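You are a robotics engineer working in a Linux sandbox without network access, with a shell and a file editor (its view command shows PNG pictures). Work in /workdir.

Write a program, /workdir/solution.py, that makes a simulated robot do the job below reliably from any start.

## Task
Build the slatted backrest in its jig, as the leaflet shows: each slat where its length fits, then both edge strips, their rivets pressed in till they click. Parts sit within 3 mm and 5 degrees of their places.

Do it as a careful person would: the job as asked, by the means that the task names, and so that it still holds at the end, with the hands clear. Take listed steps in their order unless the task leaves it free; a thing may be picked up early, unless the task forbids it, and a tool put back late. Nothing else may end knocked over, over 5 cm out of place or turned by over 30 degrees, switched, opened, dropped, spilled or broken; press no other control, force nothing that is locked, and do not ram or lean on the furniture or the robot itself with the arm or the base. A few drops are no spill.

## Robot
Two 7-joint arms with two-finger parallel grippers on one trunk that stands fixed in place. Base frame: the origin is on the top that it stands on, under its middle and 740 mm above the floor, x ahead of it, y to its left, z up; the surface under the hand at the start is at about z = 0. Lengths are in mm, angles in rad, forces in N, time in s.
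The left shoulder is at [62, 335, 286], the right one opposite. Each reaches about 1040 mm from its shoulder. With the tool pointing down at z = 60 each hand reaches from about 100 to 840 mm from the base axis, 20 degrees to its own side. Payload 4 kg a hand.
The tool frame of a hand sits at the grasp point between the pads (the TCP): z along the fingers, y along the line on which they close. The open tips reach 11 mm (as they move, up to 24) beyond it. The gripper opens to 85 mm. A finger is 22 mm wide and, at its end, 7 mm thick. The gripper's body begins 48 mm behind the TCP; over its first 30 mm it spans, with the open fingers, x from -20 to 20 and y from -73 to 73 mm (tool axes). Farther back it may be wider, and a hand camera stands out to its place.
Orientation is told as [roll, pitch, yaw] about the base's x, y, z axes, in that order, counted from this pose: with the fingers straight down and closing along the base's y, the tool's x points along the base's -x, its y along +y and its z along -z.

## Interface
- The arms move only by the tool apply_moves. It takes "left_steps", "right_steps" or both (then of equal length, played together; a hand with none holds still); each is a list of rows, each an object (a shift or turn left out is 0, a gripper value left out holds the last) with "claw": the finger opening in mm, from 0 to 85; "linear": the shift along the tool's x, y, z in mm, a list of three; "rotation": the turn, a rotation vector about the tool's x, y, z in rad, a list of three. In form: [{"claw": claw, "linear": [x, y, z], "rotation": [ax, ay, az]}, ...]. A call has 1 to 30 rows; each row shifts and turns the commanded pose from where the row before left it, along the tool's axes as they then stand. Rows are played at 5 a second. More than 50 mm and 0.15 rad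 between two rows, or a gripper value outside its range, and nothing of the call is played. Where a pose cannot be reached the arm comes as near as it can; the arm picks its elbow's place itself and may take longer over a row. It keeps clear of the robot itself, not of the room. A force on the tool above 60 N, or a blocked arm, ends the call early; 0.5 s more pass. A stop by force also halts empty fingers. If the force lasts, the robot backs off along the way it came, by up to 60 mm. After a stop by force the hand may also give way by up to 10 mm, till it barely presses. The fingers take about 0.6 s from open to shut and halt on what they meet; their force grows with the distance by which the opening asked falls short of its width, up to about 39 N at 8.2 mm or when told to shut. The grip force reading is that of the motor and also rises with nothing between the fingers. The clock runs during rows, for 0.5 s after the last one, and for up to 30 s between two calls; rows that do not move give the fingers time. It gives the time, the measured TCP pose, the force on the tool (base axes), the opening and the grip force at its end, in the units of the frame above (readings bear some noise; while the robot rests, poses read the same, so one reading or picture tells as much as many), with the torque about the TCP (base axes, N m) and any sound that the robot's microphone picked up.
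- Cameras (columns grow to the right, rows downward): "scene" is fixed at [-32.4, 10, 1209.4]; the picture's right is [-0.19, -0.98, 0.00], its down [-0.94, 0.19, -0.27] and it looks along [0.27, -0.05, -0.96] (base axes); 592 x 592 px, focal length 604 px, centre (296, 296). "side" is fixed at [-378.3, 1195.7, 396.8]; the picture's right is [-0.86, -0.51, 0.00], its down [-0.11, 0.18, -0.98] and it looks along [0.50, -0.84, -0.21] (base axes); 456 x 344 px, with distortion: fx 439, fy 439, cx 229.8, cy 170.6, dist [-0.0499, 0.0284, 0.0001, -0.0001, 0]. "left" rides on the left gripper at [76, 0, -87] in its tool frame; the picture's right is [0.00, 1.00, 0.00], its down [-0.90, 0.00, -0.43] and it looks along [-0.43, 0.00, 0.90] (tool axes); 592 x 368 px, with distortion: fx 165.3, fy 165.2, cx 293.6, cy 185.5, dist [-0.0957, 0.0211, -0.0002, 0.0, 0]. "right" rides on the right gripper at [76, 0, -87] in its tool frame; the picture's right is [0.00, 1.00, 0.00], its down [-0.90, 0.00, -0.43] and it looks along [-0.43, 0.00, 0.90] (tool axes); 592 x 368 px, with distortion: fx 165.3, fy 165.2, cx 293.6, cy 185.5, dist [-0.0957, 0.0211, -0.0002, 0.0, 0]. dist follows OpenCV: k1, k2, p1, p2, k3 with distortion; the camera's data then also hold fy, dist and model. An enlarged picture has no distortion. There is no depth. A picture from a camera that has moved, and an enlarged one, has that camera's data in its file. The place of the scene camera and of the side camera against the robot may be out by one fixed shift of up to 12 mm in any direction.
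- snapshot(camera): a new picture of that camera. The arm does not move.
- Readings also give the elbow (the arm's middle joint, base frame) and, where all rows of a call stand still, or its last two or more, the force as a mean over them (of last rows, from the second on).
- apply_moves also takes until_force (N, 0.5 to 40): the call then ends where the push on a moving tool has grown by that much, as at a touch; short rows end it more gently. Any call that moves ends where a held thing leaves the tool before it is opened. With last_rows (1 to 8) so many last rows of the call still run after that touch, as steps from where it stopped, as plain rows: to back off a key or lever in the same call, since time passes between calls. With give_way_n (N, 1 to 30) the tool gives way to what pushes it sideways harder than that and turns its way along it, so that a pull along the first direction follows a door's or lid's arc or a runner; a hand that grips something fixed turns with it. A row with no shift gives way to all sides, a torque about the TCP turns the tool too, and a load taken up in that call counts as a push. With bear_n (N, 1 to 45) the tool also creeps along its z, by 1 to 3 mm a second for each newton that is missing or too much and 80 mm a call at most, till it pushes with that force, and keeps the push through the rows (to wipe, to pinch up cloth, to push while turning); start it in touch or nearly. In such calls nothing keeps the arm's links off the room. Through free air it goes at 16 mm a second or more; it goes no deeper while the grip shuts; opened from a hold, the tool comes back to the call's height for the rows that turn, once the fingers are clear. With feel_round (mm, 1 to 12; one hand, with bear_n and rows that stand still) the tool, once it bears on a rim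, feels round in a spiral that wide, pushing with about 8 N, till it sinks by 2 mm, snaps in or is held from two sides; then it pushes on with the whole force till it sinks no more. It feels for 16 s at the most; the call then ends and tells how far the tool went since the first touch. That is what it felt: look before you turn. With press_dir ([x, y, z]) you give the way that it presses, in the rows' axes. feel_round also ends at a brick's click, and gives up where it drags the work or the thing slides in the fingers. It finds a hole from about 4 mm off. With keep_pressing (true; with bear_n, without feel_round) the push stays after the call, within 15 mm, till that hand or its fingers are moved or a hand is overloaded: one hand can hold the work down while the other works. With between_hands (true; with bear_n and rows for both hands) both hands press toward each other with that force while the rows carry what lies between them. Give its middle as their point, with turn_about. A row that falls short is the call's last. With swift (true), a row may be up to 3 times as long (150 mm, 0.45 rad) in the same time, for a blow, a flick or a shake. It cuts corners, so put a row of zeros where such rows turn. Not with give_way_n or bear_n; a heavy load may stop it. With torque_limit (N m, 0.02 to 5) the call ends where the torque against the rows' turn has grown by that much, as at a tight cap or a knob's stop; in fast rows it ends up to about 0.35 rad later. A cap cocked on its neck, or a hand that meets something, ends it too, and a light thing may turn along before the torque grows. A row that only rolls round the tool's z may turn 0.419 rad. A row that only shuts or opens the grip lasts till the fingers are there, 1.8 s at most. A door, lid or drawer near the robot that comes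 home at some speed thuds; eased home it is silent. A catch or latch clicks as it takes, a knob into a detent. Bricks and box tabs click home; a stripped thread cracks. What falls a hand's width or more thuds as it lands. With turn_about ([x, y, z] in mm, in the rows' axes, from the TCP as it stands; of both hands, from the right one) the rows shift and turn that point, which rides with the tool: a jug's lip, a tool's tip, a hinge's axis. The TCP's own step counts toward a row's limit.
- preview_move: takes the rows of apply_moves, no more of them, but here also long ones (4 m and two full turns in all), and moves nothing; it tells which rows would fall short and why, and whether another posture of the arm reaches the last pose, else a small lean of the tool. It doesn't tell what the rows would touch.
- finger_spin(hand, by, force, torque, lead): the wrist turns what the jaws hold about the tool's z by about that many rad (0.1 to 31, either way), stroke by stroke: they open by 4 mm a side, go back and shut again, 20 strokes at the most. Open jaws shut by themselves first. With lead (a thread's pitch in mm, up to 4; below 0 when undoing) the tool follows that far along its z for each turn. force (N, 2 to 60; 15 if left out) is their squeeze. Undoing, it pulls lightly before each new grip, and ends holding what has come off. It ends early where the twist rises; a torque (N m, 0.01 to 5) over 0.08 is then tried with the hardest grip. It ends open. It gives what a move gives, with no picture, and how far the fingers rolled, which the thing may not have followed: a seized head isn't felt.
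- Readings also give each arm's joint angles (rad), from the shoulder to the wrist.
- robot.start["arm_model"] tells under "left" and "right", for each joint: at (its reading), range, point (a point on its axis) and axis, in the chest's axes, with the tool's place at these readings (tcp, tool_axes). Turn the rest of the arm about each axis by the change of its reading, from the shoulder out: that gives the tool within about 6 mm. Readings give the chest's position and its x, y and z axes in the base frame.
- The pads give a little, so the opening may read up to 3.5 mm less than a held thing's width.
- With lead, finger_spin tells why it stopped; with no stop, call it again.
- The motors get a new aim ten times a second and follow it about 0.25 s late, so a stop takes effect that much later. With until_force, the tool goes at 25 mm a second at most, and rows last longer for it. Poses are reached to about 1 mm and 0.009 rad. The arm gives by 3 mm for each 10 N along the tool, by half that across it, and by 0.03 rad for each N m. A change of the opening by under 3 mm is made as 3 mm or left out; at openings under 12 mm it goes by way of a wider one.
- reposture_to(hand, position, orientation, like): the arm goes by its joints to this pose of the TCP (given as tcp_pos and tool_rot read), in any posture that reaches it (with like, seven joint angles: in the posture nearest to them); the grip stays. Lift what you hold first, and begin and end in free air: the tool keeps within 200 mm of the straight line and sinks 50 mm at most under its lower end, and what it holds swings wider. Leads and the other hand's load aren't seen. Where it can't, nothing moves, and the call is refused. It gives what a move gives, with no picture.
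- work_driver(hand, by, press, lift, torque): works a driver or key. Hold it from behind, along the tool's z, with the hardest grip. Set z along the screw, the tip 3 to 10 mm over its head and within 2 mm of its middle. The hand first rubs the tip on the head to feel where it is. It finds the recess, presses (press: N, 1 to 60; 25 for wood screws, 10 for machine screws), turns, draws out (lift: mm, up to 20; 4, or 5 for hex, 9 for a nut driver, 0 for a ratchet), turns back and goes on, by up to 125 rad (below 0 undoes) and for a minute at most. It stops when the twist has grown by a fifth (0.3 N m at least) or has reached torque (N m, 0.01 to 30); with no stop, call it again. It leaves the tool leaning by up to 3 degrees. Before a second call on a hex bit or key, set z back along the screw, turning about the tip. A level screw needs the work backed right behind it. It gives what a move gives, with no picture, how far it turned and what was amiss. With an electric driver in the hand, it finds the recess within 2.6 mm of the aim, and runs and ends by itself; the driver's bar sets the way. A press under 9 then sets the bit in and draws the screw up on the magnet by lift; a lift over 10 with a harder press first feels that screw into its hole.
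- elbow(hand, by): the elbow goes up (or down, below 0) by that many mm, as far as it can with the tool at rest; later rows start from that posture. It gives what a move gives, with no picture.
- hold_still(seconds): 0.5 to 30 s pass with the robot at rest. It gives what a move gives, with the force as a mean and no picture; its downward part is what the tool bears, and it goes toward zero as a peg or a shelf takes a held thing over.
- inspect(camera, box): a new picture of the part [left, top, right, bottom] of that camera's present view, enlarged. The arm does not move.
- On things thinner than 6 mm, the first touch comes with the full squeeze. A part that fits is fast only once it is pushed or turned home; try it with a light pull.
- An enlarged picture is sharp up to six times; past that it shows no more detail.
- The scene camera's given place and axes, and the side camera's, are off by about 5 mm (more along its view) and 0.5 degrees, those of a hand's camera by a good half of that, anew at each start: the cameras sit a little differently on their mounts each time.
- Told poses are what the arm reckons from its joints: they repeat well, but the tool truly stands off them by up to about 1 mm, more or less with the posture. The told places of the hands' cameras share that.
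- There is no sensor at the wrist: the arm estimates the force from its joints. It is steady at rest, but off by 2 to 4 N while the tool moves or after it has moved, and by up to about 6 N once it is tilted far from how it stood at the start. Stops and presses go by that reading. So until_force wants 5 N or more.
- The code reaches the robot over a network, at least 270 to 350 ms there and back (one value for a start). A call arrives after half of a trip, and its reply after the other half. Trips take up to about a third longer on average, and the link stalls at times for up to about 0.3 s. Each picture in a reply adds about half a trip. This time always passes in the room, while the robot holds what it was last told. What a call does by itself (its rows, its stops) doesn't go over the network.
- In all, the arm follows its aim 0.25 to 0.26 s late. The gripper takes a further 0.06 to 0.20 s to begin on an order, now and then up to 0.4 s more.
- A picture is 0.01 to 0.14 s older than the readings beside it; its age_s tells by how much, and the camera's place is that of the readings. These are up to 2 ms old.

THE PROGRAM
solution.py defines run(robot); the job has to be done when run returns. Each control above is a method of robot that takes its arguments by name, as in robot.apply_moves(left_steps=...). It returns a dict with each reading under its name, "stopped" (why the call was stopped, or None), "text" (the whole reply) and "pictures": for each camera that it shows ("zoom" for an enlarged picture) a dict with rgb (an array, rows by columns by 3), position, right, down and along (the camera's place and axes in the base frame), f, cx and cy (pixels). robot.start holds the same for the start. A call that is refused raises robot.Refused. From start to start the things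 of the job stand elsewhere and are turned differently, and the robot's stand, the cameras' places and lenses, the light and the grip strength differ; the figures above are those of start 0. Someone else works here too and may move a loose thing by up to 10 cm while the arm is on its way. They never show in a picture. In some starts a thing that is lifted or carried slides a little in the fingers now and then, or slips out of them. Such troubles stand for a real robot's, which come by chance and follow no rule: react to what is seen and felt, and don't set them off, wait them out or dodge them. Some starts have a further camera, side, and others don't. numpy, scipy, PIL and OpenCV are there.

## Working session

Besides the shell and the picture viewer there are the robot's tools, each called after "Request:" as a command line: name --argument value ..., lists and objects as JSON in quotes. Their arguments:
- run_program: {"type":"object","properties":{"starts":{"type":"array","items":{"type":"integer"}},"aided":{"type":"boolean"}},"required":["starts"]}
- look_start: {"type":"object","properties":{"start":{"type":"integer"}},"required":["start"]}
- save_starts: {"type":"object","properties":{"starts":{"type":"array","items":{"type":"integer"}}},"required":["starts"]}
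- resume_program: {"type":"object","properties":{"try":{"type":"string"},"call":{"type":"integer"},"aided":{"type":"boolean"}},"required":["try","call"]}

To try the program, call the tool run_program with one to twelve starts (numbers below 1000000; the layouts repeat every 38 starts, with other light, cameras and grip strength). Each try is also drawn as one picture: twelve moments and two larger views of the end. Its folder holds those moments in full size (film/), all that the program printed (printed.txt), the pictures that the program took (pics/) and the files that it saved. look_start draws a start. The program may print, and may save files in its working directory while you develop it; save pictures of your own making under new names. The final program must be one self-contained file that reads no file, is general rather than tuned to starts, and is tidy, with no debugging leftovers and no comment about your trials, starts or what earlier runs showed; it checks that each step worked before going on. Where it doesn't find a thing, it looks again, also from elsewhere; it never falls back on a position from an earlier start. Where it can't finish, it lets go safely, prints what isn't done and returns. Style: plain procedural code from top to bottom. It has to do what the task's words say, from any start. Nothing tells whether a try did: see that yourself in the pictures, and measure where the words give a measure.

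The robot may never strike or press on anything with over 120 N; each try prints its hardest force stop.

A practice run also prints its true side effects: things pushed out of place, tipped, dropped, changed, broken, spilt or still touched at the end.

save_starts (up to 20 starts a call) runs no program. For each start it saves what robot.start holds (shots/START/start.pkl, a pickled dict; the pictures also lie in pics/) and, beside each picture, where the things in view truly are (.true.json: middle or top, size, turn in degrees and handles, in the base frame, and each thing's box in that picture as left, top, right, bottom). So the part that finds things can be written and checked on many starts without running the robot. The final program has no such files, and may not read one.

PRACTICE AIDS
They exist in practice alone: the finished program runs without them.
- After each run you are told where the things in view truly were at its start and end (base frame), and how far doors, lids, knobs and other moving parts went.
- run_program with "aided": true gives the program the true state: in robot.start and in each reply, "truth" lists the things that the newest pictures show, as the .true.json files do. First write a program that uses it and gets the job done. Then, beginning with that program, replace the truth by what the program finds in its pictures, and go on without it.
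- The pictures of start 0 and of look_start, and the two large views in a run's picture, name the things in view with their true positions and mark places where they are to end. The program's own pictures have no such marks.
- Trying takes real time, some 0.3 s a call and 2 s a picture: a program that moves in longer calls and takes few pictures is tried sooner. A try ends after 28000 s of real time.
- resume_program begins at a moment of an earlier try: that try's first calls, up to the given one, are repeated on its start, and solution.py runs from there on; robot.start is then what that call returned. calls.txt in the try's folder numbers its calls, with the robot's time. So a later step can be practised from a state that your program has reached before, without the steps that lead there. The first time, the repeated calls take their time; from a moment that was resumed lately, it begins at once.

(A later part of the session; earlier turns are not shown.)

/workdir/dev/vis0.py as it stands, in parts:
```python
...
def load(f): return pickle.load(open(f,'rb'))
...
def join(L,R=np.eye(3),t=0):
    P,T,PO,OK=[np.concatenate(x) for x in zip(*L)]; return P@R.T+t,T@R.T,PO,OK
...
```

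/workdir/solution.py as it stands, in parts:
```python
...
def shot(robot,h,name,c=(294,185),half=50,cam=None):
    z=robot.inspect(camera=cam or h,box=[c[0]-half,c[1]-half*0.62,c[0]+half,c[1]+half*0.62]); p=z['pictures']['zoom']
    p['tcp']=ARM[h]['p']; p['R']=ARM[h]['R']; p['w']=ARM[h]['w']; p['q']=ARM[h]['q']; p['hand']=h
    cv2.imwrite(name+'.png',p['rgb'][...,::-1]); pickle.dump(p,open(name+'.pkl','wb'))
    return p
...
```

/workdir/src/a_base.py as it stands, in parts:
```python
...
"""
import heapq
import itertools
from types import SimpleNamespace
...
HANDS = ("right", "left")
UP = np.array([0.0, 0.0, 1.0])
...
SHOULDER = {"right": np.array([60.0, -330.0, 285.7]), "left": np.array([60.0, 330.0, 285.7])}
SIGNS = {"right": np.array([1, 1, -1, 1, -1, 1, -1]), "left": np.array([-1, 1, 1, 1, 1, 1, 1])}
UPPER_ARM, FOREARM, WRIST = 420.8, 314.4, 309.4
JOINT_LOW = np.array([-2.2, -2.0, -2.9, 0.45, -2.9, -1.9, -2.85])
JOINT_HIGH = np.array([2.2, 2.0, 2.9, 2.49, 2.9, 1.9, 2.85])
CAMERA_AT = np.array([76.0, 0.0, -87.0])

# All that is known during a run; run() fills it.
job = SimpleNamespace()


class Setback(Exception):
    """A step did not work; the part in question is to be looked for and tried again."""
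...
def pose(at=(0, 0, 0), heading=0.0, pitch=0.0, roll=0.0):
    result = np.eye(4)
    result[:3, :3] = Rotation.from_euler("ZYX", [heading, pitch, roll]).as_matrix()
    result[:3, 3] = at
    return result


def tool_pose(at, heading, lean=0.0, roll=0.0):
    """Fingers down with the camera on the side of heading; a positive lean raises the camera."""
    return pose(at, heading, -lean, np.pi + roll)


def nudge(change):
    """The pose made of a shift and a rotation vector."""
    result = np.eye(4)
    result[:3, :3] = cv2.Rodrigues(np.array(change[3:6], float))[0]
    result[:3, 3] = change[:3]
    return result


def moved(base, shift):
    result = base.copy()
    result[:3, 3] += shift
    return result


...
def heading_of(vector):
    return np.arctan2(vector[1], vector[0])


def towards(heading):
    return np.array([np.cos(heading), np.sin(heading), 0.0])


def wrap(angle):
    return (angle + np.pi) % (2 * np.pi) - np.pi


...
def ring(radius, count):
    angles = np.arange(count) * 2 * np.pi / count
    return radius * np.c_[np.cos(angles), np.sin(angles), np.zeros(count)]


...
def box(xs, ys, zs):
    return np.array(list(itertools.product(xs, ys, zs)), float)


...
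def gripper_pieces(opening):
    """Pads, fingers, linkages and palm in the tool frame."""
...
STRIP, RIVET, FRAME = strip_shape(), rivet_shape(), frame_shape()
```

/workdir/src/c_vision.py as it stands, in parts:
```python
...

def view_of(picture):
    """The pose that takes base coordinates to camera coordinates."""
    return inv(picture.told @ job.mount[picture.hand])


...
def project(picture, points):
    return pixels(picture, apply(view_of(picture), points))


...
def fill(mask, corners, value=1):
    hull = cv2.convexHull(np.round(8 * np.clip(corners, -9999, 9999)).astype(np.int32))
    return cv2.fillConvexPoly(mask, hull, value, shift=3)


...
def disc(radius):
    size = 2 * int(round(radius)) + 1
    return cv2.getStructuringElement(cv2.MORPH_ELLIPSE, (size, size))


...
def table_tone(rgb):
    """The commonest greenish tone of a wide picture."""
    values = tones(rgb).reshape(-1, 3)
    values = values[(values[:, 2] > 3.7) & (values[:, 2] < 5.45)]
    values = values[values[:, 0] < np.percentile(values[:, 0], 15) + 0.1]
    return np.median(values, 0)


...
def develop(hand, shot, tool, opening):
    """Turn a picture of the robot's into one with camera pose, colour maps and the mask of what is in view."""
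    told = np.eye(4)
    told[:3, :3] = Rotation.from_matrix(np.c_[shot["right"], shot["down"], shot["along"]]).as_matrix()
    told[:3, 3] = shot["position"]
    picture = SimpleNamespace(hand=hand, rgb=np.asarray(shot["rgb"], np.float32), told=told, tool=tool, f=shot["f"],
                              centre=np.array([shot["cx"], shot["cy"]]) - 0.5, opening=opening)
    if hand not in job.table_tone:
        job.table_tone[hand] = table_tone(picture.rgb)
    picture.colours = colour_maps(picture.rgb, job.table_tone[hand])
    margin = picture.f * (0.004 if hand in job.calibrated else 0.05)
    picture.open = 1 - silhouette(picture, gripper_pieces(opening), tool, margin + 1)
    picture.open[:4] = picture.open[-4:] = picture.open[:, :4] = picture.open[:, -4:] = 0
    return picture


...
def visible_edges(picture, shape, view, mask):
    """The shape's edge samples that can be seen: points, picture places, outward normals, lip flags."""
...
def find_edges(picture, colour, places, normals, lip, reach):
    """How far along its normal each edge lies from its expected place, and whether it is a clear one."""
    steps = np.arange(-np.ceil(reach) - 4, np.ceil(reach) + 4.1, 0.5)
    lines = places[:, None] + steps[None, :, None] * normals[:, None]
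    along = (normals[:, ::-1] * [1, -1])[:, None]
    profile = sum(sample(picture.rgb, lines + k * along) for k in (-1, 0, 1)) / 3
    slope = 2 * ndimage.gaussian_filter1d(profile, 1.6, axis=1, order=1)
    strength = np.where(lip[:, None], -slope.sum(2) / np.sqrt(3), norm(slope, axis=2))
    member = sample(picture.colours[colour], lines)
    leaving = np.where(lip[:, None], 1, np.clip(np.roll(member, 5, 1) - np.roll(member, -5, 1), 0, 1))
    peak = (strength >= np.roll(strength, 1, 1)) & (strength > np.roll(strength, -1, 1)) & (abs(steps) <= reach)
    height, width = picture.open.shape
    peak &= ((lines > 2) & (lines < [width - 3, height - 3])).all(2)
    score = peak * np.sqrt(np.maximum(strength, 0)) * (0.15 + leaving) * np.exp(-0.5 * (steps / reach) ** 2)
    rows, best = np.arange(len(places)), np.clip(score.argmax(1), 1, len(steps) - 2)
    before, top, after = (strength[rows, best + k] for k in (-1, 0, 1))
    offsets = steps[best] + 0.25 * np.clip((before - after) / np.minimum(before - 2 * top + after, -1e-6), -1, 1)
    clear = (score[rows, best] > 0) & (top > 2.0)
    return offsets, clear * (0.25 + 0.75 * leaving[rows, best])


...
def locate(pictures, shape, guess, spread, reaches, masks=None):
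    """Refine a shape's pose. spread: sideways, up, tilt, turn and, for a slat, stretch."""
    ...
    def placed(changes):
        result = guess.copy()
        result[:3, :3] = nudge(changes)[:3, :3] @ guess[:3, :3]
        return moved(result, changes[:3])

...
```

View /workdir/view/a.png

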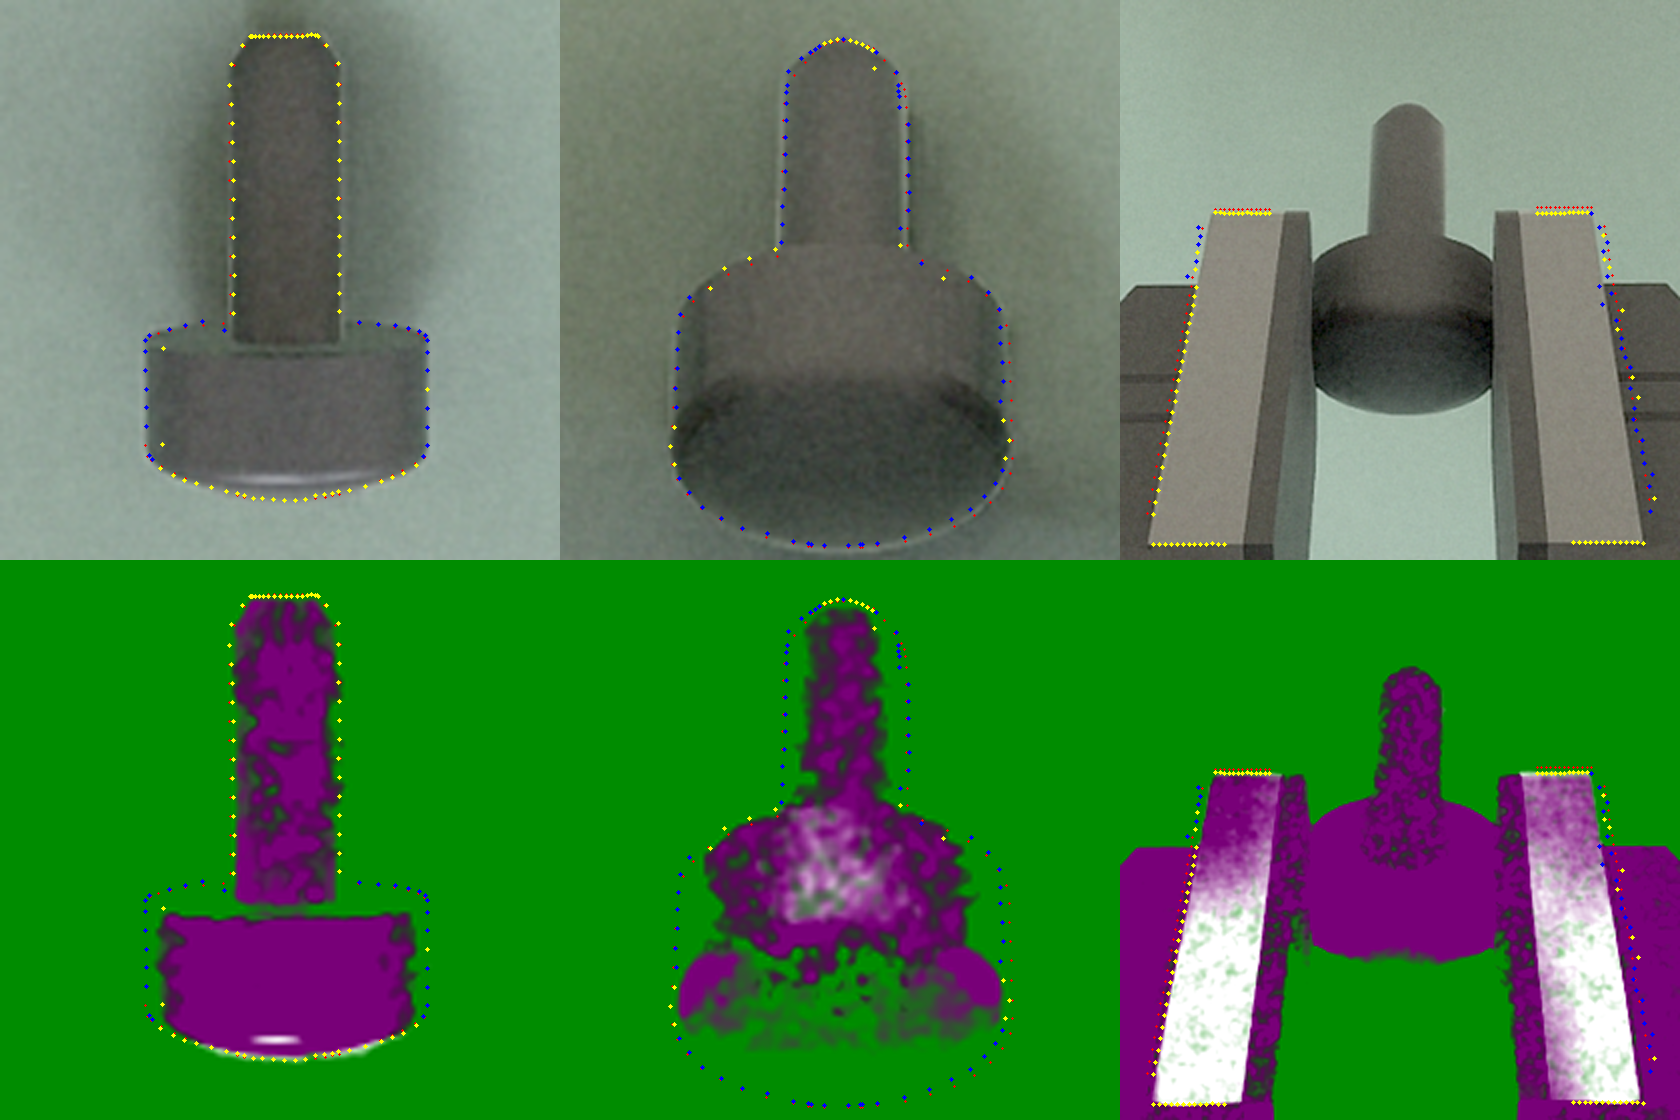

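```bash
cd /workdir && python - <<'E'
import pickle,numpy as np
from scipy.spatial.transform import Rotation
np.set_printoptions(precision=4,suppress=True,linewidth=170)
for s in (0,1,2,14,27):
    d=pickle.load(open(f'shots/{s}/start.pkl','rb'))
    if s==0: print(d.keys(), d['pictures'].keys(), {k:v for k,v in d['pictures']['right'].items() if k!='rgb'})
    for h in ('right','left'):
        p=d['pictures'][h]; R=Rotation.from_euler('xyz',d[h+'_tool_rot']).as_matrix()@np.diag([-1.,1,-1])
        print(s,h,d[h+'_tool_rot'],R.T@(np.array(p['position'])-d[h+'_tcp_pos']),R.T@p['along'],R.T@p['right'],p['f'],p['cx'],p['cy'],p['rgb'].shape)
p=pickle.load(open('runs/013_start14/c5.pkl','rb')); print({k:(v if k!='rgb' else v.shape) for k,v in p.items()})
p=pickle.load(open('runs/009_start14/a1.pkl','rb')); print({k:(v if k!='rgb' else v.shape) for k,v in p.items()})
E
```

```text
dict_keys(['stopped', 'text', 'time_s', 'left_tcp_pos', 'left_tool_rot', 'left_contact_force', 'left_wrist_torque', 'left_gripper_width', 'left_grasp_force', 'left_joint angles', 'left_elbow', 'right_tcp_pos', 'right_tool_rot', 'right_contact_force', 'right_wrist_torque', 'right_gripper_width', 'right_grasp_force', 'right_joint angles', 'right_elbow', 'chest position', 'chest axes', 'pictures', 'arm_model']) dict_keys(['scene', 'right', 'left', 'side']) {'position': array([ 380.1, -294.4,  412.8]), 'right': array([ 0.0014,  1.    , -0.0006]), 'down': array([ 0.9021, -0.0009,  0.4314]), 'along': array([ 0.4314, -0.0012, -0.9021]), 'f': 165.3, 'cx': 293.6, 'cy': 185.5, 'fy': 165.2, 'dist': array([-0.0957,  0.0211, -0.0002,  0.    ,  0.    ]), 'model': 'radial', 'age_s': 0.043}
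0 right [0.0, 0.0, 0.0] [ 76.9   0.  -86.2] [-0.4314 -0.0012  0.9021] [-0.0014  1.      0.0006] 165.3 293.6 185.5 (368, 592, 3)
0 left [0.0, 0.0, 0.0] [ 76.1   0.2 -86.7] [-0.4311 -0.0009  0.9023] [-0.0019  1.      0.    ] 165.3 293.6 185.5 (368, 592, 3)
1 right [0.0, 0.0, 0.0] [ 75.9   0.1 -86.3] [-0.43   -0.0001  0.9028] [0.0006 1.     0.0003] 165.3 293.6 185.5 (368, 592, 3)
1 left [0.0, -0.002, -0.002] [ 76.9265  -0.2542 -86.654 ] [-0.4284  0.0007  0.9036] [0.002  1.     0.0003] 165.3 293.6 185.5 (368, 592, 3)
2 right [-0.002, 0.002, 0.002] [ 75.3707  -0.7189 -84.6482] [-0.4307  0.0006  0.9025] [ 0.0008  1.     -0.0003] 165.3 293.6 185.5 (368, 592, 3)
2 left [0.0, 0.0, 0.0] [ 76.8   0.4 -86.4] [-0.4307 -0.0001  0.9025] [0.0004 1.     0.0003] 165.3 293.6 185.5 (368, 592, 3)
14 right [0.0, -0.002, -0.002] [ 76.5261  -0.7534 -86.3532] [-0.4305  0.0031  0.9026] [ 0.0014  1.     -0.0028] 165.3 293.6 185.5 (368, 592, 3)
14 left [0.0, 0.0, 0.0] [ 76.4   0.7 -86.5] [-0.4314  0.0021  0.9022] [-0.0005  1.     -0.0025] 165.3 293.6 185.5 (368, 592, 3)
27 right [-0.001, 0.0, 0.0] [ 75.6     -0.7862 -86.1993] [-0.4295  0.0011  0.903 ] [ 0.0008  1.     -0.0009] 165.3 293.6 185.5 (368, 592, 3)
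27 left [0.0, 0.0, 0.0] [ 76.9   0.  -86.6] [-0.429   0.0001  0.9034] [-0.0003  1.     -0.0002] 165.3 293.6 185.5 (368, 592, 3)
{'position': array([ 460.4, -496.3,  208.7]), 'right': array([-0.7806, -0.6251, -0.0023]), 'down': array([-0.5681,  0.711 , -0.4143]), 'along': array([ 0.2606, -0.3221, -0.9101]), 'f': 962.1, 'cx': 293.6, 'cy': 100.4, 'age_s': 0.032, 'rgb': (373, 592, 3), 'tcp': array([ 471.5, -509.7,   95.1]), 'R': array([[ 0.4011, -0.7802,  0.4799],
       [-0.5019, -0.6255, -0.5974],
       [ 0.7663, -0.0013, -0.6425]]), 'w': 14.0, 'q': array([ 0.035,  0.696,  0.024,  2.468, -0.888, -0.876, -0.037]), 'hand': 'right'}
{'position': array([ 447.5, -290.6,  196.5]), 'right': array([-0.0008, -1.    , -0.0026]), 'down': array([-0.9044, -0.0004,  0.4267]), 'along': array([-0.4267,  0.0027, -0.9044]), 'f': 165.3, 'cx': 293.6, 'cy': 185.5, 'fy': 165.2, 'dist': array([-0.0957,  0.0211, -0.0002,  0.    ,  0.    ]), 'model': 'radial', 'age_s': 0.022, 'rgb': (368, 592, 3), 'tcp': array([ 371.8, -289.8,  110.3]), 'R': array([[ 1.    , -0.0016,  0.004 ],
       [-0.0016, -1.    , -0.    ],
       [ 0.004 ,  0.    , -1.    ]]), 'w': 20.0}
```

```bash
cd /workdir && cat > src/b_motion.py <<'E'
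# ------------------------------------------------------------------------------ the arms' geometry

def posture(hand, tool):
    """Joint turns that reach a tool pose with the elbow straight up, or None."""
    wrist = tool[:3, 3] - WRIST * tool[:3, 2] - SHOULDER[hand]
    cosine = (wrist @ wrist - UPPER_ARM ** 2 - FOREARM ** 2) / (2 * UPPER_ARM * FOREARM)
    if abs(cosine) >= 1:
        return None
    bend, azimuth = np.arccos(cosine), heading_of(wrist)
    lift = np.arctan2(norm(wrist[:2]), wrist[2]) - np.arctan2(FOREARM * np.sin(bend), UPPER_ARM + FOREARM * cosine)
    turn = pose(heading=azimuth, pitch=lift + bend)[:3, :3].T @ tool[:3, :3] * [-1, -1, 1]
    twist, flex, spin = heading_of(turn[:, 2]), np.arccos(np.clip(turn[2, 2], -1, 1)), np.arctan2(turn[2, 1], -turn[2, 0])
    if abs(twist) > np.pi / 2:
        twist, flex, spin = wrap(twist + np.pi), -flex, wrap(spin + np.pi)
    joints = np.array([azimuth, lift, 0, bend, twist, flex, spin])
    return joints if (JOINT_LOW < joints).all() and (joints < JOINT_HIGH).all() else None


def strain(joints):
    """How awkward a posture is: a straight or fully bent wrist, a folded or stretched elbow."""
    return (4 * max(0, 0.3 - abs(joints[5])) + 3 * max(0, abs(joints[5]) - 1.6) + 3 * max(0, joints[3] - 2.35)
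            + 3 * max(0, 0.9 - joints[3]) + 2 * max(0, abs(joints[6]) - 2.5))


def arm_places(hand, joints):
    """For rows of joint turns: points along the arm's links, the TCPs and the tool's axes."""
    upper = Rotation.from_euler("ZY", joints[:, :2])
    fore = upper * Rotation.from_euler("ZY", joints[:, 2:4])
    last = fore * Rotation.from_euler("ZYZ", joints[:, 4:])
    elbow = SHOULDER[hand] + upper.apply(UPPER_ARM * UP)
    wrist = elbow + fore.apply(FOREARM * UP)
    tcp = wrist + last.apply(WRIST * UP)
    links = np.concatenate([np.linspace(a, b, 6, axis=1) for a, b in (
        (SHOULDER[hand], elbow), (elbow, wrist), (wrist, wrist + 0.45 * (tcp - wrist)))], 1)
    return links, tcp, last.as_matrix() * [-1, -1, 1]


def point_cloud(pieces, step):
    return np.vstack([np.linspace(a, b, int(norm(b - a) / step) + 2)
                      for piece in pieces for a, b in itertools.combinations(piece, 2)])


@functools.lru_cache(maxsize=None)
def hand_cloud(opening, step):
    """Points on the hand in the tool frame; step is their spacing on the fingers."""
    gripper = gripper_pieces(opening)
    body = [box((63, 98), (-18, 18), (-115, -80)), box((-55, -29), (-20, 20), (-122, -84)),
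            box((0, 82), (-46, 46), (-168, -138))]
    rings = [ring(radius, 24) + z * UP for radius, z in ((39, -90), (39, -115), (47, -140), (47, -180))]
    return np.vstack([point_cloud(gripper[:4], step), point_cloud(gripper[4:] + body, 4 * step), *rings])


# ---------------------------------------------------------------------------------- the height map

def cells(points):
    places = np.round(points[..., :2] - MAP_ORIGIN).astype(int)
    return np.clip(places[..., 1], 0, MAP_SIZE[1] - 1), np.clip(places[..., 0], 0, MAP_SIZE[0] - 1)


def height_map(margin, skip=None):
    """The height of what stands on each square millimetre, with the parts widened by margin."""
    bodies = [(thing.shape, thing.pose) for thing in job.loose + job.placed if thing is not skip]
    if job.frame is not None:
        bodies.append((FRAME, job.frame))
    heights = np.zeros(MAP_SIZE[::-1], np.float32)
    for piece in sorted((apply(where, piece) for shape, where in bodies for piece in shape.pieces),
                        key=lambda piece: piece[:, 2].max()):
        fill(heights, piece[:, :2] - MAP_ORIGIN, float(piece[:, 2].max()))
    return np.maximum(cv2.dilate(heights, disc(margin)), job.room)


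def headroom(points, heights):
    """How far the lowest of the points stays above the map."""
    return (points[..., 2] - heights[cells(points)]).min()


def links_clear(hand, links):
    """Whether the arm's links keep off tall things and off the other arm."""
    other = other_hand(hand)
    theirs, tcp, _ = arm_places(other, job.arm[other].joints[None])
    gap = norm(links.reshape(-1, 1, 3) - np.vstack([theirs[0], tcp]), axis=2).min()
    return gap > 170 and headroom(links[:, 3:] - LINK_RADIUS * UP, job.room_for_links) > 0


def other_hand(hand):
    return HANDS[1 - HANDS.index(hand)]


def moving_cloud(hand, opening, load):
    cloud = hand_cloud(round(opening), 8)
    return cloud if load is None else np.vstack([cloud, apply(load.pose, load.shape.points)])


def travel_map():
    """Heights to stay above in free moves; low things that went unseen are cleared as well."""
    return np.maximum(height_map(8), 30) + 6


def hover_over(hand, tool, cloud, heights):
    """The lowest pose straight above a tool pose from which the arm can travel, or None."""
    rise = max(0.0, 3 - headroom(apply(tool, cloud), heights))
    hover = moved(tool, rise * UP)
    joints = posture(hand, hover)
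    if rise > 110 or joints is None or headroom(arm_places(hand, joints[None])[0][:, 3:] - LINK_RADIUS * UP,
                                                job.room_for_links) <= 0:
        return None
    return hover


# ------------------------------------------------------------------------------------------ motion

def note(reply):
    """Keep a reply's readings."""
    for hand in HANDS:
        if hand + "_tcp_pos" in reply:
            arm = job.arm[hand]
            arm.tool = pose(reply[hand + "_tcp_pos"], *reply[hand + "_tool_rot"][::-1]) @ FLIP
            arm.joints = SIGNS[hand] * reply[hand + "_joint angles"]
            arm.opening, arm.squeeze = reply[hand + "_gripper_width"], reply[hand + "_grasp_force"]
            arm.force = np.array(reply[hand + "_contact_force"])
    return reply


def check_load(hand, reply):
    """Raise a setback if the part in the hand has slipped out."""
    arm = job.arm[hand]
    if arm.load is not None and ("left the tool" in (reply["stopped"] or "") or arm.squeeze < 8
                                 or arm.opening < 0.4 * arm.load.width):
        arm.load = None
        raise Setback("the part slipped out of the fingers")


def slide(hand, target, step=15.0, rest=0, **options):
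    """Move the tool straight to a pose. Gives the last reply; its "stopped" tells of a touch."""
    arm = job.arm[hand]
    start = arm.aim
    change = inv(start) @ target
    turn = Rotation.from_matrix(change[:3, :3]).as_rotvec()
    count = int(max(1, np.ceil(norm(change[:3, 3]) / step), np.ceil(norm(turn) / 0.1)))
    rows = [{"linear": (change[:3, 3] @ nudge(np.r_[0, 0, 0, turn * i / count])[:3, :3] / count).tolist(),
             "rotation": (turn / count).tolist()} for i in range(count)] + [{}] * rest
    arm.aim = target
    for first in range(0, len(rows), 30):
        reply = note(job.robot.apply_moves(**{hand + "_steps": rows[first:first + 30]}, **options))
        if reply["stopped"]:
            line = target[:3, 3] - start[:3, 3]
            share = np.clip((arm.tool[:3, 3] - start[:3, 3]) @ line / max(line @ line, 1e-6), 0, 1)
            arm.aim = start @ nudge(share * np.r_[change[:3, 3], turn])
            break
    if norm(arm.aim[:3, 3] - arm.tool[:3, 3]) > 25:
        arm.aim = arm.tool
    check_load(hand, reply)
    return reply


def rise(hand, height, step=15.0):
    return slide(hand, moved(job.arm[hand].aim, height * UP), step)


def set_fingers(hand, opening):
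    if abs(job.arm[hand].opening - opening) > 1:
        note(job.robot.apply_moves(**{hand + "_steps": [{"claw": float(opening)}]}))


def swing_is_clear(hand, first, second, cloud, heights):
    """Whether the even turn of all joints from one posture to another touches nothing."""
    joints = np.linspace(first, second, int(abs(second - first).sum() / 0.04) + 3)
    links, tcp, axes = arm_places(hand, joints)
    line = np.linspace(tcp[0], tcp[-1], len(tcp))
    if norm(tcp - line, axis=1).max() > 170 or tcp[:, 2].min() < line[:, 2].min() - 35:
        return False
    points = cloud @ axes.transpose(0, 2, 1) + tcp[:, None]
    spare = (points[..., 2] - heights[cells(points)]).min(1)
    return spare.min() >= min(0, spare[0] - 1, spare[-1] - 1) and links_clear(hand, links[1:])


def waypoints(hand, start, goal):
    """Tool poses by way of which the arm may get from one pose to another."""
    ends = [job.arm[hand].joints, posture(hand, goal)]
    poses = [moved(end, height * UP) for end in (start, goal) for height in (25, 70, 150, 260)]
    azimuths = [ends[0][0], ends[1][0], (ends[0][0] + ends[1][0]) / 2, 0.0]
    spins = [ends[0][6], ends[1][6], -np.pi / 2, 0.0, np.pi / 2]
    for azimuth, spin, radius, z in itertools.product(azimuths, spins, (265, 340, 420), (115, 220, 340)):
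        at = SHOULDER[hand] * [1, 1, 0] + radius * towards(azimuth) + z * UP
        poses.append(tool_pose(at, azimuth - spin))
    return poses


def plan(hand, goal, barred):
    """The tool poses of a free route to a goal, found by a best-first search, or None."""
    arm = job.arm[hand]
    cloud, heights = moving_cloud(hand, arm.opening, arm.load), travel_map()
    stops = [(arm.tool, arm.joints), (goal, posture(hand, goal))]
    for tool in waypoints(hand, arm.tool, goal):
        joints = posture(hand, tool)
        if joints is not None and headroom(apply(tool, cloud), heights) > 0:
            stops.append((tool, joints))
    joints = np.array([stop[1] for stop in stops])
    costs = abs(joints[:, None] - joints).max(2) + 0.2 * abs(joints[:, None] - joints).sum(2) + 0.3
    queue, reached = [(0.0, 0.0, [0])], set()
    for _ in range(6000):
        if not queue:
            break
        _, cost, route = heapq.heappop(queue)
        here = route[-1]
        if here in reached:
            continue
        if here and (len(route) == 2 and any(abs(joints[here] - refused).max() < 0.01 for refused in barred)
                     or not swing_is_clear(hand, joints[route[-2]], joints[here], cloud, heights)):
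            continue
        if here == 1:
            return [stops[i] for i in route[1:]]
        reached.add(here)
        for step in set(range(len(stops))) - reached:
            total = cost + costs[here, step]
            heapq.heappush(queue, (total + (step != 1) * costs[step, 1], total, route + [step]))
    return None


def lift_clear(hand):
    """Raise the hand till it and its load are above all that lies below them."""
    arm = job.arm[hand]
    need = 3 - headroom(apply(arm.aim, moving_cloud(hand, arm.opening, arm.load)), travel_map())
    if 2 < need < 120:
        rise(hand, need)


def travel(hand, goal):
    """Take the hand to a pose in free air by a route that touches nothing."""
    arm = job.arm[hand]
    lift_clear(hand)
    make_room(other_hand(hand), hand, goal)
    barred = []
    while len(barred) < 6:
        route = plan(hand, goal, barred)
        if route is None:
            break
        for tool, joints in route:
            try:
                reply = note(job.robot.reposture_to(
                    hand=hand, position=tool[:3, 3].tolist(), like=(SIGNS[hand] * joints).tolist(),
                    orientation=Rotation.from_matrix((tool @ FLIP)[:3, :3]).as_euler("xyz").tolist()))
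            except job.robot.Refused:
                barred.append(joints)
                break
            arm.aim = arm.tool if reply["stopped"] else tool
            check_load(hand, reply)
            if reply["stopped"]:
                raise Setback("the arm was stopped on its way")
        else:
            return
    raise Setback("no free route")


def make_room(hand, worker, goal):
    """Swing an idle arm outward if it stands near the way of the other one."""
    way = np.linspace(job.arm[worker].joints, posture(worker, goal), 5)
    links, tcp, _ = arm_places(worker, way)
    busy = np.vstack([links.reshape(-1, 3), tcp])

    def distance(joints):
        links, tcp, _ = arm_places(hand, joints[None])
        return norm(np.vstack([links[0], tcp])[:, None] - busy, axis=2).min()

    if job.parking or distance(job.arm[hand].joints) > 330:
        return
    cloud, heights = moving_cloud(hand, job.arm[hand].opening, None), travel_map()
    options = []
    for azimuth in np.radians(np.arange(0, 91, 15)) * np.sign(SHOULDER[hand][1]):
        tool = tool_pose(SHOULDER[hand] * [1, 1, 0] + 265 * towards(azimuth) + 340 * UP, azimuth)
        if hover_over(hand, tool, cloud, heights) is not None:
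            options.append((min(distance(posture(hand, tool)), 450) - 10 * abs(azimuth), tool))
    gap, tool = max(options, key=lambda option: option[0], default=(0, None))
    if gap > distance(job.arm[hand].joints) + 20:
        job.parking = True
        try:
            travel(hand, tool)
        finally:
            job.parking = False
E
python - <<'E'
s=open('/workdir/src/a_base.py').read()
s=s.replace("import heapq\n","import functools\nimport heapq\n")
s=s.replace("UPPER_ARM, FOREARM, WRIST = 420.8, 314.4, 309.4\n","UPPER_ARM, FOREARM, WRIST, LINK_RADIUS = 420.8, 314.4, 309.4, 62\n")
s=s.replace("CAMERA_AT = np.array([76.0, 0.0, -87.0])\n","""CAMERA_AT = np.array([76.0, 0.0, -87.0])
FLIP = np.diag([-1.0, 1.0, -1.0, 1.0])  # The tool's axes at told angles of zero.

# The height map. What is not seen to be table counts as TALL, and what lies beyond the table as a WALL.
MAP_ORIGIN, MAP_SIZE = np.array([-300, -1200]), (1300, 2300)
TALL, WALL = 280.0, 3000.0
""")
open('/workdir/src/a_base.py','w').write(s)
s=open('/workdir/src/c_vision.py').read()
s=s.replace("""    leaving = np.where(lip[:, None], 1, np.clip(np.roll(member, 5, 1) - np.roll(member, -5, 1), 0, 1))
""","""    leaving = np.where(lip[:, None], 1, np.clip(np.roll(member, 5, 1) - np.roll(member, -5, 1), 0, 1))
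    if colour == "dark":
        leaving = np.maximum(leaving, 0.5 * (slope.sum(2) > 0))
""")
s+='''

def photograph(hand, points=None, margin=6):
    """An enlarged picture of some points of the room, or the whole view without distortion."""
    arm, lens = job.arm[hand], job.robot.start["pictures"][hand]
    size = np.array(lens["rgb"].shape[1::-1], float)
    low, high = np.zeros(2), size
    if points is not None:
        rays = apply(inv(arm.tool @ job.camera[hand] @ job.mount[hand]), np.atleast_2d(points))
        rays = np.clip(rays[:, :2] / np.maximum(rays[:, 2:], 1), -2, 2)
        square = (rays ** 2).sum(1, keepdims=True)
        places = lens["f"] * rays * (1 + lens["dist"][0] * square + lens["dist"][1] * square ** 2) + [lens["cx"], lens["cy"]]
        half = np.minimum(max(np.ptp(places, axis=0).max() / 2 + margin, size[0] / 12), size / 2)
        centre = np.clip((places.min(0) + places.max(0)) / 2, half, size - half)
        low, high = centre - half, centre + half
    reply = note(job.robot.inspect(camera=hand, box=np.r_[low, high].tolist()))
    return develop(hand, reply["pictures"]["zoom"], arm.tool, arm.opening)
'''
s=s.replace('''    told = np.eye(4)
    told[:3, :3] = Rotation.from_matrix(np.c_[shot["right"], shot["down"], shot["along"]]).as_matrix()
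    told[:3, 3] = shot["position"]
    picture = SimpleNamespace(hand=hand, rgb=np.asarray(shot["rgb"], np.float32), told=told, tool=tool, f=shot["f"],
                              centre=np.array([shot["cx"], shot["cy"]]) - 0.5, opening=opening)
''','''    picture = SimpleNamespace(hand=hand, rgb=np.asarray(shot["rgb"], np.float32), told=told_pose(shot), tool=tool,
                              f=shot["f"], centre=np.array([shot["cx"], shot["cy"]]) - 0.5, opening=opening)
''')
s=s.replace('''def view_of(picture):''','''def told_pose(shot):
    told = pose(shot["position"])
    told[:3, :3] = Rotation.from_matrix(np.c_[shot["right"], shot["down"], shot["along"]]).as_matrix()
    return told


def view_of(picture):''')
open('/workdir/src/c_vision.py','w').write(s)
E
cat > dev/hooks.py <<'E'
# ---- development hooks (not part of the final program)
import pickle as _pk, time as _time
np.set_printoptions(precision=2, suppress=True, linewidth=190)
_log = open('log.txt', 'a'); _n = [0]
def log(*a):
    print(*a, file=_log, flush=True)
def desc(T): return np.r_[T[:3, 3], np.degrees(Rotation.from_matrix(T[:3, :3]).as_euler('ZYX'))]
_develop = develop
def develop(hand, shot, tool, opening):
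    p = _develop(hand, shot, tool, opening); p.n = _n[0]; _n[0] += 1
    ok, jpg = cv2.imencode('.png', shot['rgb'][..., ::-1])
    _pk.dump(dict({k: v for k, v in shot.items() if k != 'rgb'}, png=jpg, hand=hand, tool=tool, opening=opening, mount=job.mount[hand],
                  tone=job.table_tone[hand], cal=hand in job.calibrated), open(f'p{p.n:03d}.pkl', 'wb'))
    return p
_note = note
def note(reply):
    _note(reply); job.now = reply.get('time_s', getattr(job, 'now', 0))
    extra = [l for l in reply.get('text', '').split('\n') if l and not l.startswith(('left_', 'right_', 'chest', 'time', 'right joints', 'left joints', 'zoom'))]
    if extra and 'zoom' not in reply.get('pictures', {}): log('   reply', job.now, extra)
    return reply
E
cat > dev/build.py <<'E'
import sys,glob
parts=sorted(glob.glob('/workdir/src/?_*.py'))
text='\n\n'.join(open(f).read() for f in parts)
for f in sys.argv[1:]: text+='\n\n'+open(f'/workdir/dev/{f}.py').read()
compile(text,'solution.py','exec'); open('/workdir/solution.py','w').write(text); print(len(text.split('\n')),'lines')
E
cat > dev/x1.py <<'E'
def run(robot):
    job.robot=robot; job.arm={h:SimpleNamespace(load=None) for h in HANDS}; job.mount={h:np.eye(4) for h in HANDS}
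    job.table_tone={'right':np.array([-0.34,-0.06,4.82])}; job.calibrated={'right'}; job.parking=False
    m=MOUNT; job.mount['right']=nudge(np.r_[m[:3],-m[3:]])
    r=note(robot.hold_still(seconds=0.5)); h='right'; a=job.arm[h]
    robot.start['pictures']={h:dict(rgb=np.zeros((368,592,3)),f=165.3,cx=293.6,cy=185.5,dist=[-0.0957,0.0211])}
    for k in HANDS: job.arm[k].aim=job.arm[k].tool
    job.camera={h:pose(CAMERA_AT)@np.array([[0,-0.9025,-0.4307,0],[1,0,0,0],[0,-0.4307,0.9025,0],[0,0,0,1]])}
    job.frame=pose((361,-15,23.6)); job.loose=[]; job.placed=[SimpleNamespace(shape=STRIP,pose=pose((361,-140,23.6),0.169))]
    job.room=np.zeros(MAP_SIZE[::-1],np.float32); job.room[:555]=WALL; job.room_for_links=cv2.dilate(job.room,np.ones((125,125)))
    p=photograph(h); print('wide',p.rgb.shape,p.f,p.centre)
    G=pose((-0.1,-0.17,25.1),0.045,np.radians(-66.2),np.pi); S=job.placed[0].pose
    a.load=SimpleNamespace(shape=RIVET,pose=G,width=14)
    rise(h,8)
    for i in range(3):
        p=photograph(h,[apply(a.tool@G,[10,0,0]),apply(S,[112.6,0,8])]); print(p.rgb.shape,p.f)
        q=locate([p],RIVET,p.tool@G,(1,1,0.05,0.05),(2,1.5,1,0.6,0.6)); G=inv(p.tool)@q.pose
        s=locate([p],STRIP,S,(2,0.01,0.002,0.01),(2,1.5,1,0.6,0.6)); S=s.pose
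        hole=apply(S,[112.6,0,8]); tip=apply(q.pose,[19,0,0])
        print('tip',tip,'axis',q.pose[:3,0],'hole',hole,q.share,s.share,desc(G))
        turn=np.cross(q.pose[:3,0],-UP); D=pose(hole+2.5*UP)@nudge(np.r_[0,0,0,turn])@pose(-tip)
        if i<2: slide(h,D@a.aim)
    z0=a.tool[2,3]
    r=slide(h,moved(a.aim,-(tip[2]-hole[2]+13)*UP),1.2,until_force=6); print('down',z0-a.tool[2,3],'gap was',tip[2]-hole[2],r['stopped'],a.force)
    photograph(h,[hole]); a.load=None; set_fingers(h,22); photograph(h,[hole])
    slide(h,moved(a.aim,-15*a.aim[:3,2]+10*UP)); photograph(h,[hole])
    T=tool_pose(hole+(24.4+25)*UP,np.pi/2+0.3); travel(h,T); photograph(h,[hole]); set_fingers(h,0)
    r=slide(h,moved(T,-30*UP),1.2,until_force=6); z=a.tool[2,3]-24.4-hole[2]; print('touch',z,r['stopped'],a.force)
    for k in range(14):
        r=slide(h,moved(a.aim,-1.5*UP),1.5,rest=2); print(k,round(a.aim[2,3]-24.4-hole[2],2),round(a.tool[2,3]-24.4-hole[2],2),a.force,r['stopped'],[x for x in r if not x.startswith(('left','right','chest'))])
        if a.force[2]>42: break
    rise(h,45); set_fingers(h,50); photograph(h,[hole])
E
python - <<'E'
import pickle
m=pickle.load(open('/workdir/dev/geo1.pkl','rb'))[0]
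open('/workdir/dev/x1.py','a').write(f'MOUNT=np.array({[float(x) for x in m]})\n')
E
python dev/build.py hooks x1
```

```text
797 lines
```

Request:
resume_program --try "013_start14" --call 53 --aided true

```text
start 14: the program ran to its end; ended at 139 s after 35 calls; force stops 0; side effects: none; picture: runs/015_start14/film.png
truly, at the start (base frame, mm): back slat middle [246.0, 205.0, 14.0], turned 12.0 degrees; back slat middle [461.0, 271.0, 14.0], turned 0.0 degrees; back slat middle [356.0, 310.0, 14.0], turned 0.0 degrees; back slat middle [369.0, 353.0, 14.0], turned 3.0 degrees; back slat middle [362.0, -290.0, 14.0], turned 0.0 degrees; back slat middle [340.0, -341.0, 14.0], turned -6.0 degrees; back slat middle [356.0, -390.0, 14.0], turned 0.0 degrees; edge strip middle [244.0, 408.0, 4.0], turned -94.0 degrees; edge strip middle [336.0, -434.0, 4.0], turned -91.0 degrees; push rivet middle [401.0, -204.0, 10.0], turned -126.0 degrees; push rivet middle [203.0, -159.0, 10.0], turned -165.0 degrees; push rivet middle [397.0, -489.0, 8.0], turned 43.0 degrees; push rivet middle [128.0, -72.0, 8.0], turned -142.0 degrees; backrest frame middle [361.0, -15.0, 19.0], turned -90.0 degrees; leaflet middle [642.0, -50.0, 133.0], turned -85.0 degrees; arm pad middle [326.0, 520.0, 14.0], turned -90.0 degrees
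truly, at the end (base frame, mm): 
wide (373, 592, 3) 151.3 [293.8 187.5]
(373, 592, 3) 613.2
tip [ 472.75 -124.72   39.67] axis [ 0.1  -0.26 -0.96] hole [ 472.31 -120.3    31.43] 0.8611111111111112 0.9885057471264368 [  0.47  -1.39  24.89   2.75 -65.98 179.95]
(373, 592, 3) 612.6
tip [ 472.83 -119.88   34.92] axis [ 0.01 -0.01 -1.  ] hole [ 472.36 -120.59   31.33] 1.0 0.9662921348314607 [ -0.24  -0.58  24.14   3.68 -66.63 179.09]
(373, 592, 3) 612.6
tip [ 472.56 -120.48   33.19] axis [-0.  0. -1.] hole [ 472.5  -120.42   31.24] 1.0 0.9655172413793104 [  0.17  -0.32  24.13   3.11 -66.36 179.62]
down 0.5 gap was 1.9544674775031723 stopped in row 4 (right hand): the force on the tool changed by as much as was asked; the commanded pose now lies on the row's line, as far along as the tool got [-0.4 -0.3  0.3]
touch 0.16090420960128426 stopped in row 23 (right hand): the force on the tool changed by as much as was asked; the commanded pose now lies on the row's line, as far along as the tool got [0.8 0.5 1.3]
0 -1.34 0.06 [0.5 0.1 3.7] None ['stopped', 'text', 'time_s', 'truth', 'pictures']
1 -2.84 0.06 [-0.7 -0.6  7.7] None ['stopped', 'text', 'time_s', 'truth', 'pictures']
2 -4.34 0.06 [-1.1 -0.9  9.9] None ['stopped', 'text', 'time_s', 'truth', 'pictures']
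3 -5.84 0.06 [-2.5 -1.5 14.1] None ['stopped', 'text', 'time_s', 'truth', 'pictures']
4 -7.34 0.06 [-3.  -1.8 16.2] None ['stopped', 'text', 'time_s', 'truth', 'pictures']
5 -8.84 0.06 [-4.2 -2.4 20.2] None ['stopped', 'text', 'time_s', 'truth', 'pictures']
6 -10.34 0.06 [-4.7 -2.6 22.2] None ['stopped', 'text', 'time_s', 'truth', 'pictures']
7 -11.84 0.06 [-5.6 -3.4 26.1] None ['stopped', 'text', 'time_s', 'truth', 'pictures']
8 -13.34 0.06 [-6.3 -3.7 28.2] None ['stopped', 'text', 'time_s', 'truth', 'pictures']
9 -14.84 0.06 [-7.5 -4.4 32.2] None ['stopped', 'text', 'time_s', 'truth', 'pictures']
10 -16.34 0.06 [-7.8 -4.5 34.3] None ['stopped', 'text', 'time_s', 'truth', 'pictures']
11 -17.84 0.06 [-9.  -5.3 38.3] None ['stopped', 'text', 'time_s', 'truth', 'pictures']
12 -19.34 0.06 [-9.6 -5.7 40.5] None ['stopped', 'text', 'time_s', 'truth', 'pictures']
13 -20.84 0.06 [-10.8  -6.2  44.4] None ['stopped', 'text', 'time_s', 'truth', 'pictures']
```

```bash
cd /workdir && cat > dev/off.py <<'E'
import pickle,sys,glob
for f in sorted(glob.glob('/workdir/src/?_*.py')): exec(compile(open(f).read(),f,'exec'))
np.set_printoptions(precision=2,suppress=True,linewidth=170)
job.mount={h:np.eye(4) for h in HANDS}; job.table_tone={}; job.calibrated=set()
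def rundir(run): return glob.glob(f'/workdir/runs/{run}*')[0]
def pic(run,n):
    p=pickle.load(open(f'{rundir(run)}/p{n:03d}.pkl','rb')); p['rgb']=cv2.imdecode(p['png'],1)[...,::-1]; h=p['hand']
    job.mount[h]=p['mount']; job.table_tone[h]=p['tone']
    (job.calibrated.add if p['cal'] else job.calibrated.discard)(h)
    r=develop(h,p,p['tool'],p['opening']); r.n=n; return r
def overlay(pic,items=(),hand=False):
    im=(255*(pic.rgb/255.)**0.7).astype(np.uint8).copy()
    if hand: cv2.drawContours(im,cv2.findContours(pic.open.copy(),cv2.RETR_LIST,cv2.CHAIN_APPROX_NONE)[0],-1,(255,255,0),1)
    for sh,T in items:
        _,uv,n,lip=visible_edges(pic,sh,view_of(pic)@T,pic.open)
        for (u,v),l in zip(uv,lip): cv2.circle(im,(int(u*16),int(v*16)),10,(255,0,255) if l else (255,0,0),-1,cv2.LINE_AA,4)
    cv2.putText(im,str(getattr(pic,'n','')),(4,18),0,0.6,(255,255,0),2)
    return im
def classes(pic):
    c=pic.colours; return np.clip(sum(c[k][...,None]*np.array(v) for k,v in dict(table=(0,140,0),wood=(200,130,30),strip=(0,200,255),slat=(255,255,255),dark=(120,0,120)).items()),0,255).astype(np.uint8)
def show(L,n=3,name='a',k=1.0):
    H=max(x.shape[0] for x in L); W=max(x.shape[1] for x in L)
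    L=[np.pad(x,((0,H-x.shape[0]),(0,W-x.shape[1]),(0,0))) for x in L]; n=min(n,len(L)); L=L+[L[0]*0]*(-len(L)%n)
    im=np.vstack([np.hstack(L[i:i+n]) for i in range(0,len(L),n)])
    if k!=1: im=cv2.resize(im,None,fx=k,fy=k,interpolation=cv2.INTER_AREA)
    cv2.imwrite(f'/workdir/view/{name}.png',im[...,::-1])
def desc(T): return np.r_[T[:3,3],np.degrees(Rotation.from_matrix(T[:3,:3]).as_euler('ZYX'))]
E
cat > dev/v.py <<'E'
exec(open('/workdir/dev/off.py').read())
run=sys.argv[1]; ns=[]
for a in sys.argv[2:]:
    ns+=list(range(int(a.split('-')[0]),int(a.split('-')[-1])+1))
show([overlay(pic(run,n)) for n in ns],3 if len(ns)<=9 else 4,k=1 if len(ns)<=6 else 0.8 if len(ns)<=9 else 0.7)
E
python dev/v.py 015 0-8; cat runs/015_start14/log.txt | cut -c1-200 | head
```

```text
   reply 101.1 ["stopped in row 4 (right hand): the force on the tool changed by as much as was asked; the commanded pose now lies on the row's line, as far along as the tool got"]
   reply 115.3 ["stopped in row 23 (right hand): the force on the tool changed by as much as was asked; the commanded pose now lies on the row's line, as far along as the tool got"]
```

View /workdir/view/a.png

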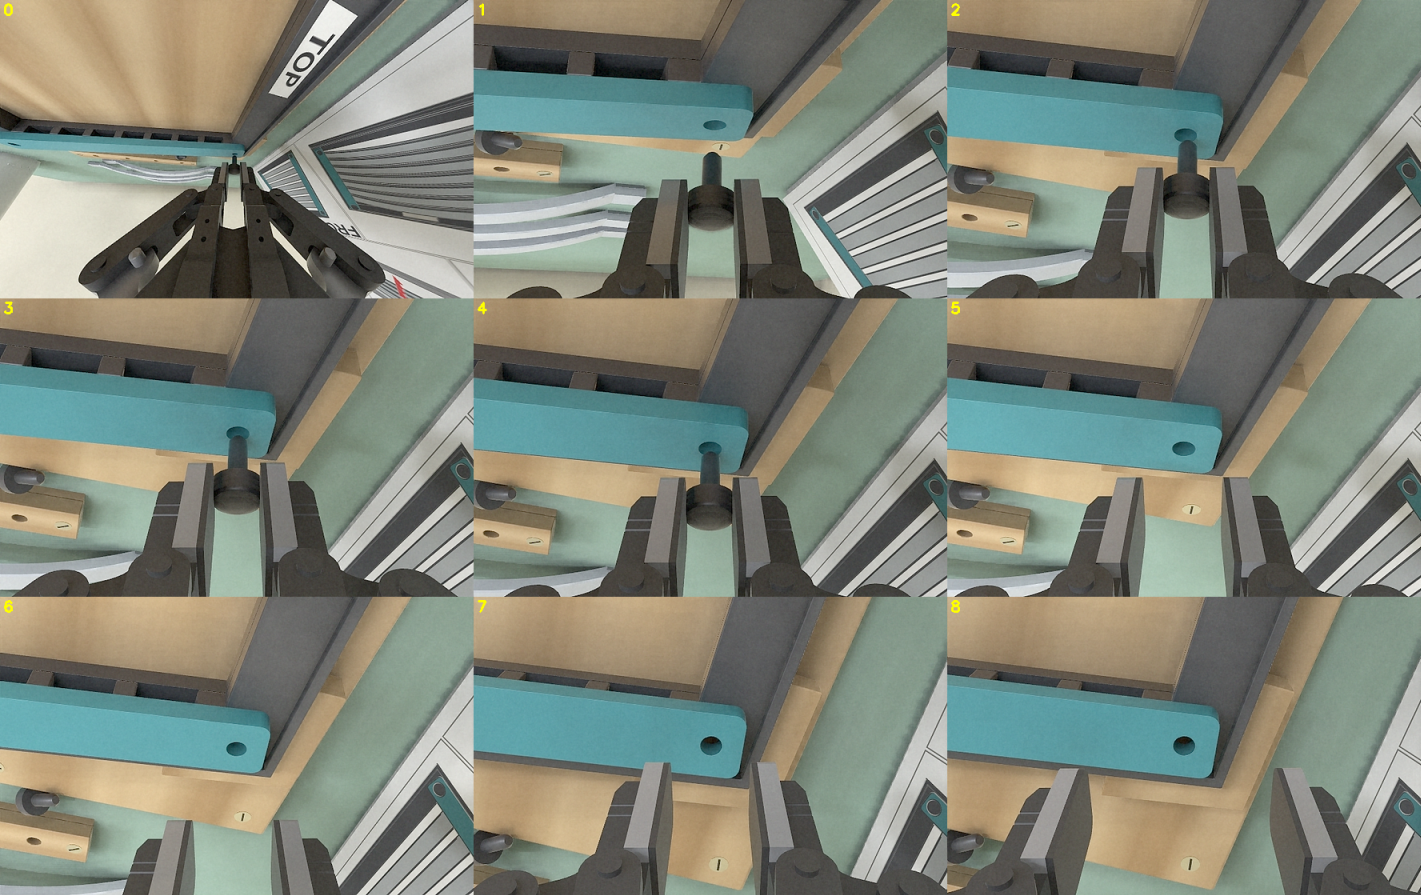

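```bash
cd /workdir && cat > dev/t2.py <<'E'
exec(open('/workdir/dev/off.py').read())
L=[]
G=pose((0.17,-0.32,24.13),0.054,np.radians(-66.36),np.pi); S=pose((361.4,-139.6,23.3),0.169)
for n in (3,4,5):
    p=pic('015',n)
    q=locate([p],RIVET,p.tool@G,(1,1,0.05,0.05),(1.5,1,0.6,0.6)); s=locate([p],STRIP,S,(2,0.01,0.002,0.01),(2,1.5,1,0.6,0.6))
    hole=apply(s.pose,[112.6,0,8]); print(n,p.tool[:3,3],inv(view_of(p))[:3,3],'tip',apply(q.pose,[19,0,0]),'hole',hole,desc(inv(p.tool)@q.pose))
    c=project(p,hole).astype(int); k=6
    im=(255*(p.rgb/255.)**0.5).astype(np.uint8)[c[1]-30:c[1]+100,c[0]-45:c[0]+45]
    L.append(cv2.resize(im,None,fx=k,fy=k,interpolation=cv2.INTER_CUBIC))
show(L)
E
python dev/t2.py
```

```text
3 [ 470.6 -111.3   74.4] [439.85  -6.38 127.37] tip [ 472.54 -120.43   33.23] hole [ 472.52 -120.47   31.2 ] [   0.21   -0.32   24.08    3.06  -66.38 -179.96]
4 [ 470.6 -111.4   73.9] [439.95  -6.28 126.87] tip [ 472.71 -120.82   32.9 ] hole [ 472.41 -120.03   31.31] [   0.1    -0.19   23.94    2.72  -67.23 -179.62]
5 [ 470.6 -111.4   73.7] [439.75  -6.48 126.67] tip [ 472.58 -120.5    32.16] hole [ 472.18 -120.31   31.29] [   0.29   -0.21   24.45    2.63  -66.11 -179.6 ]
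```

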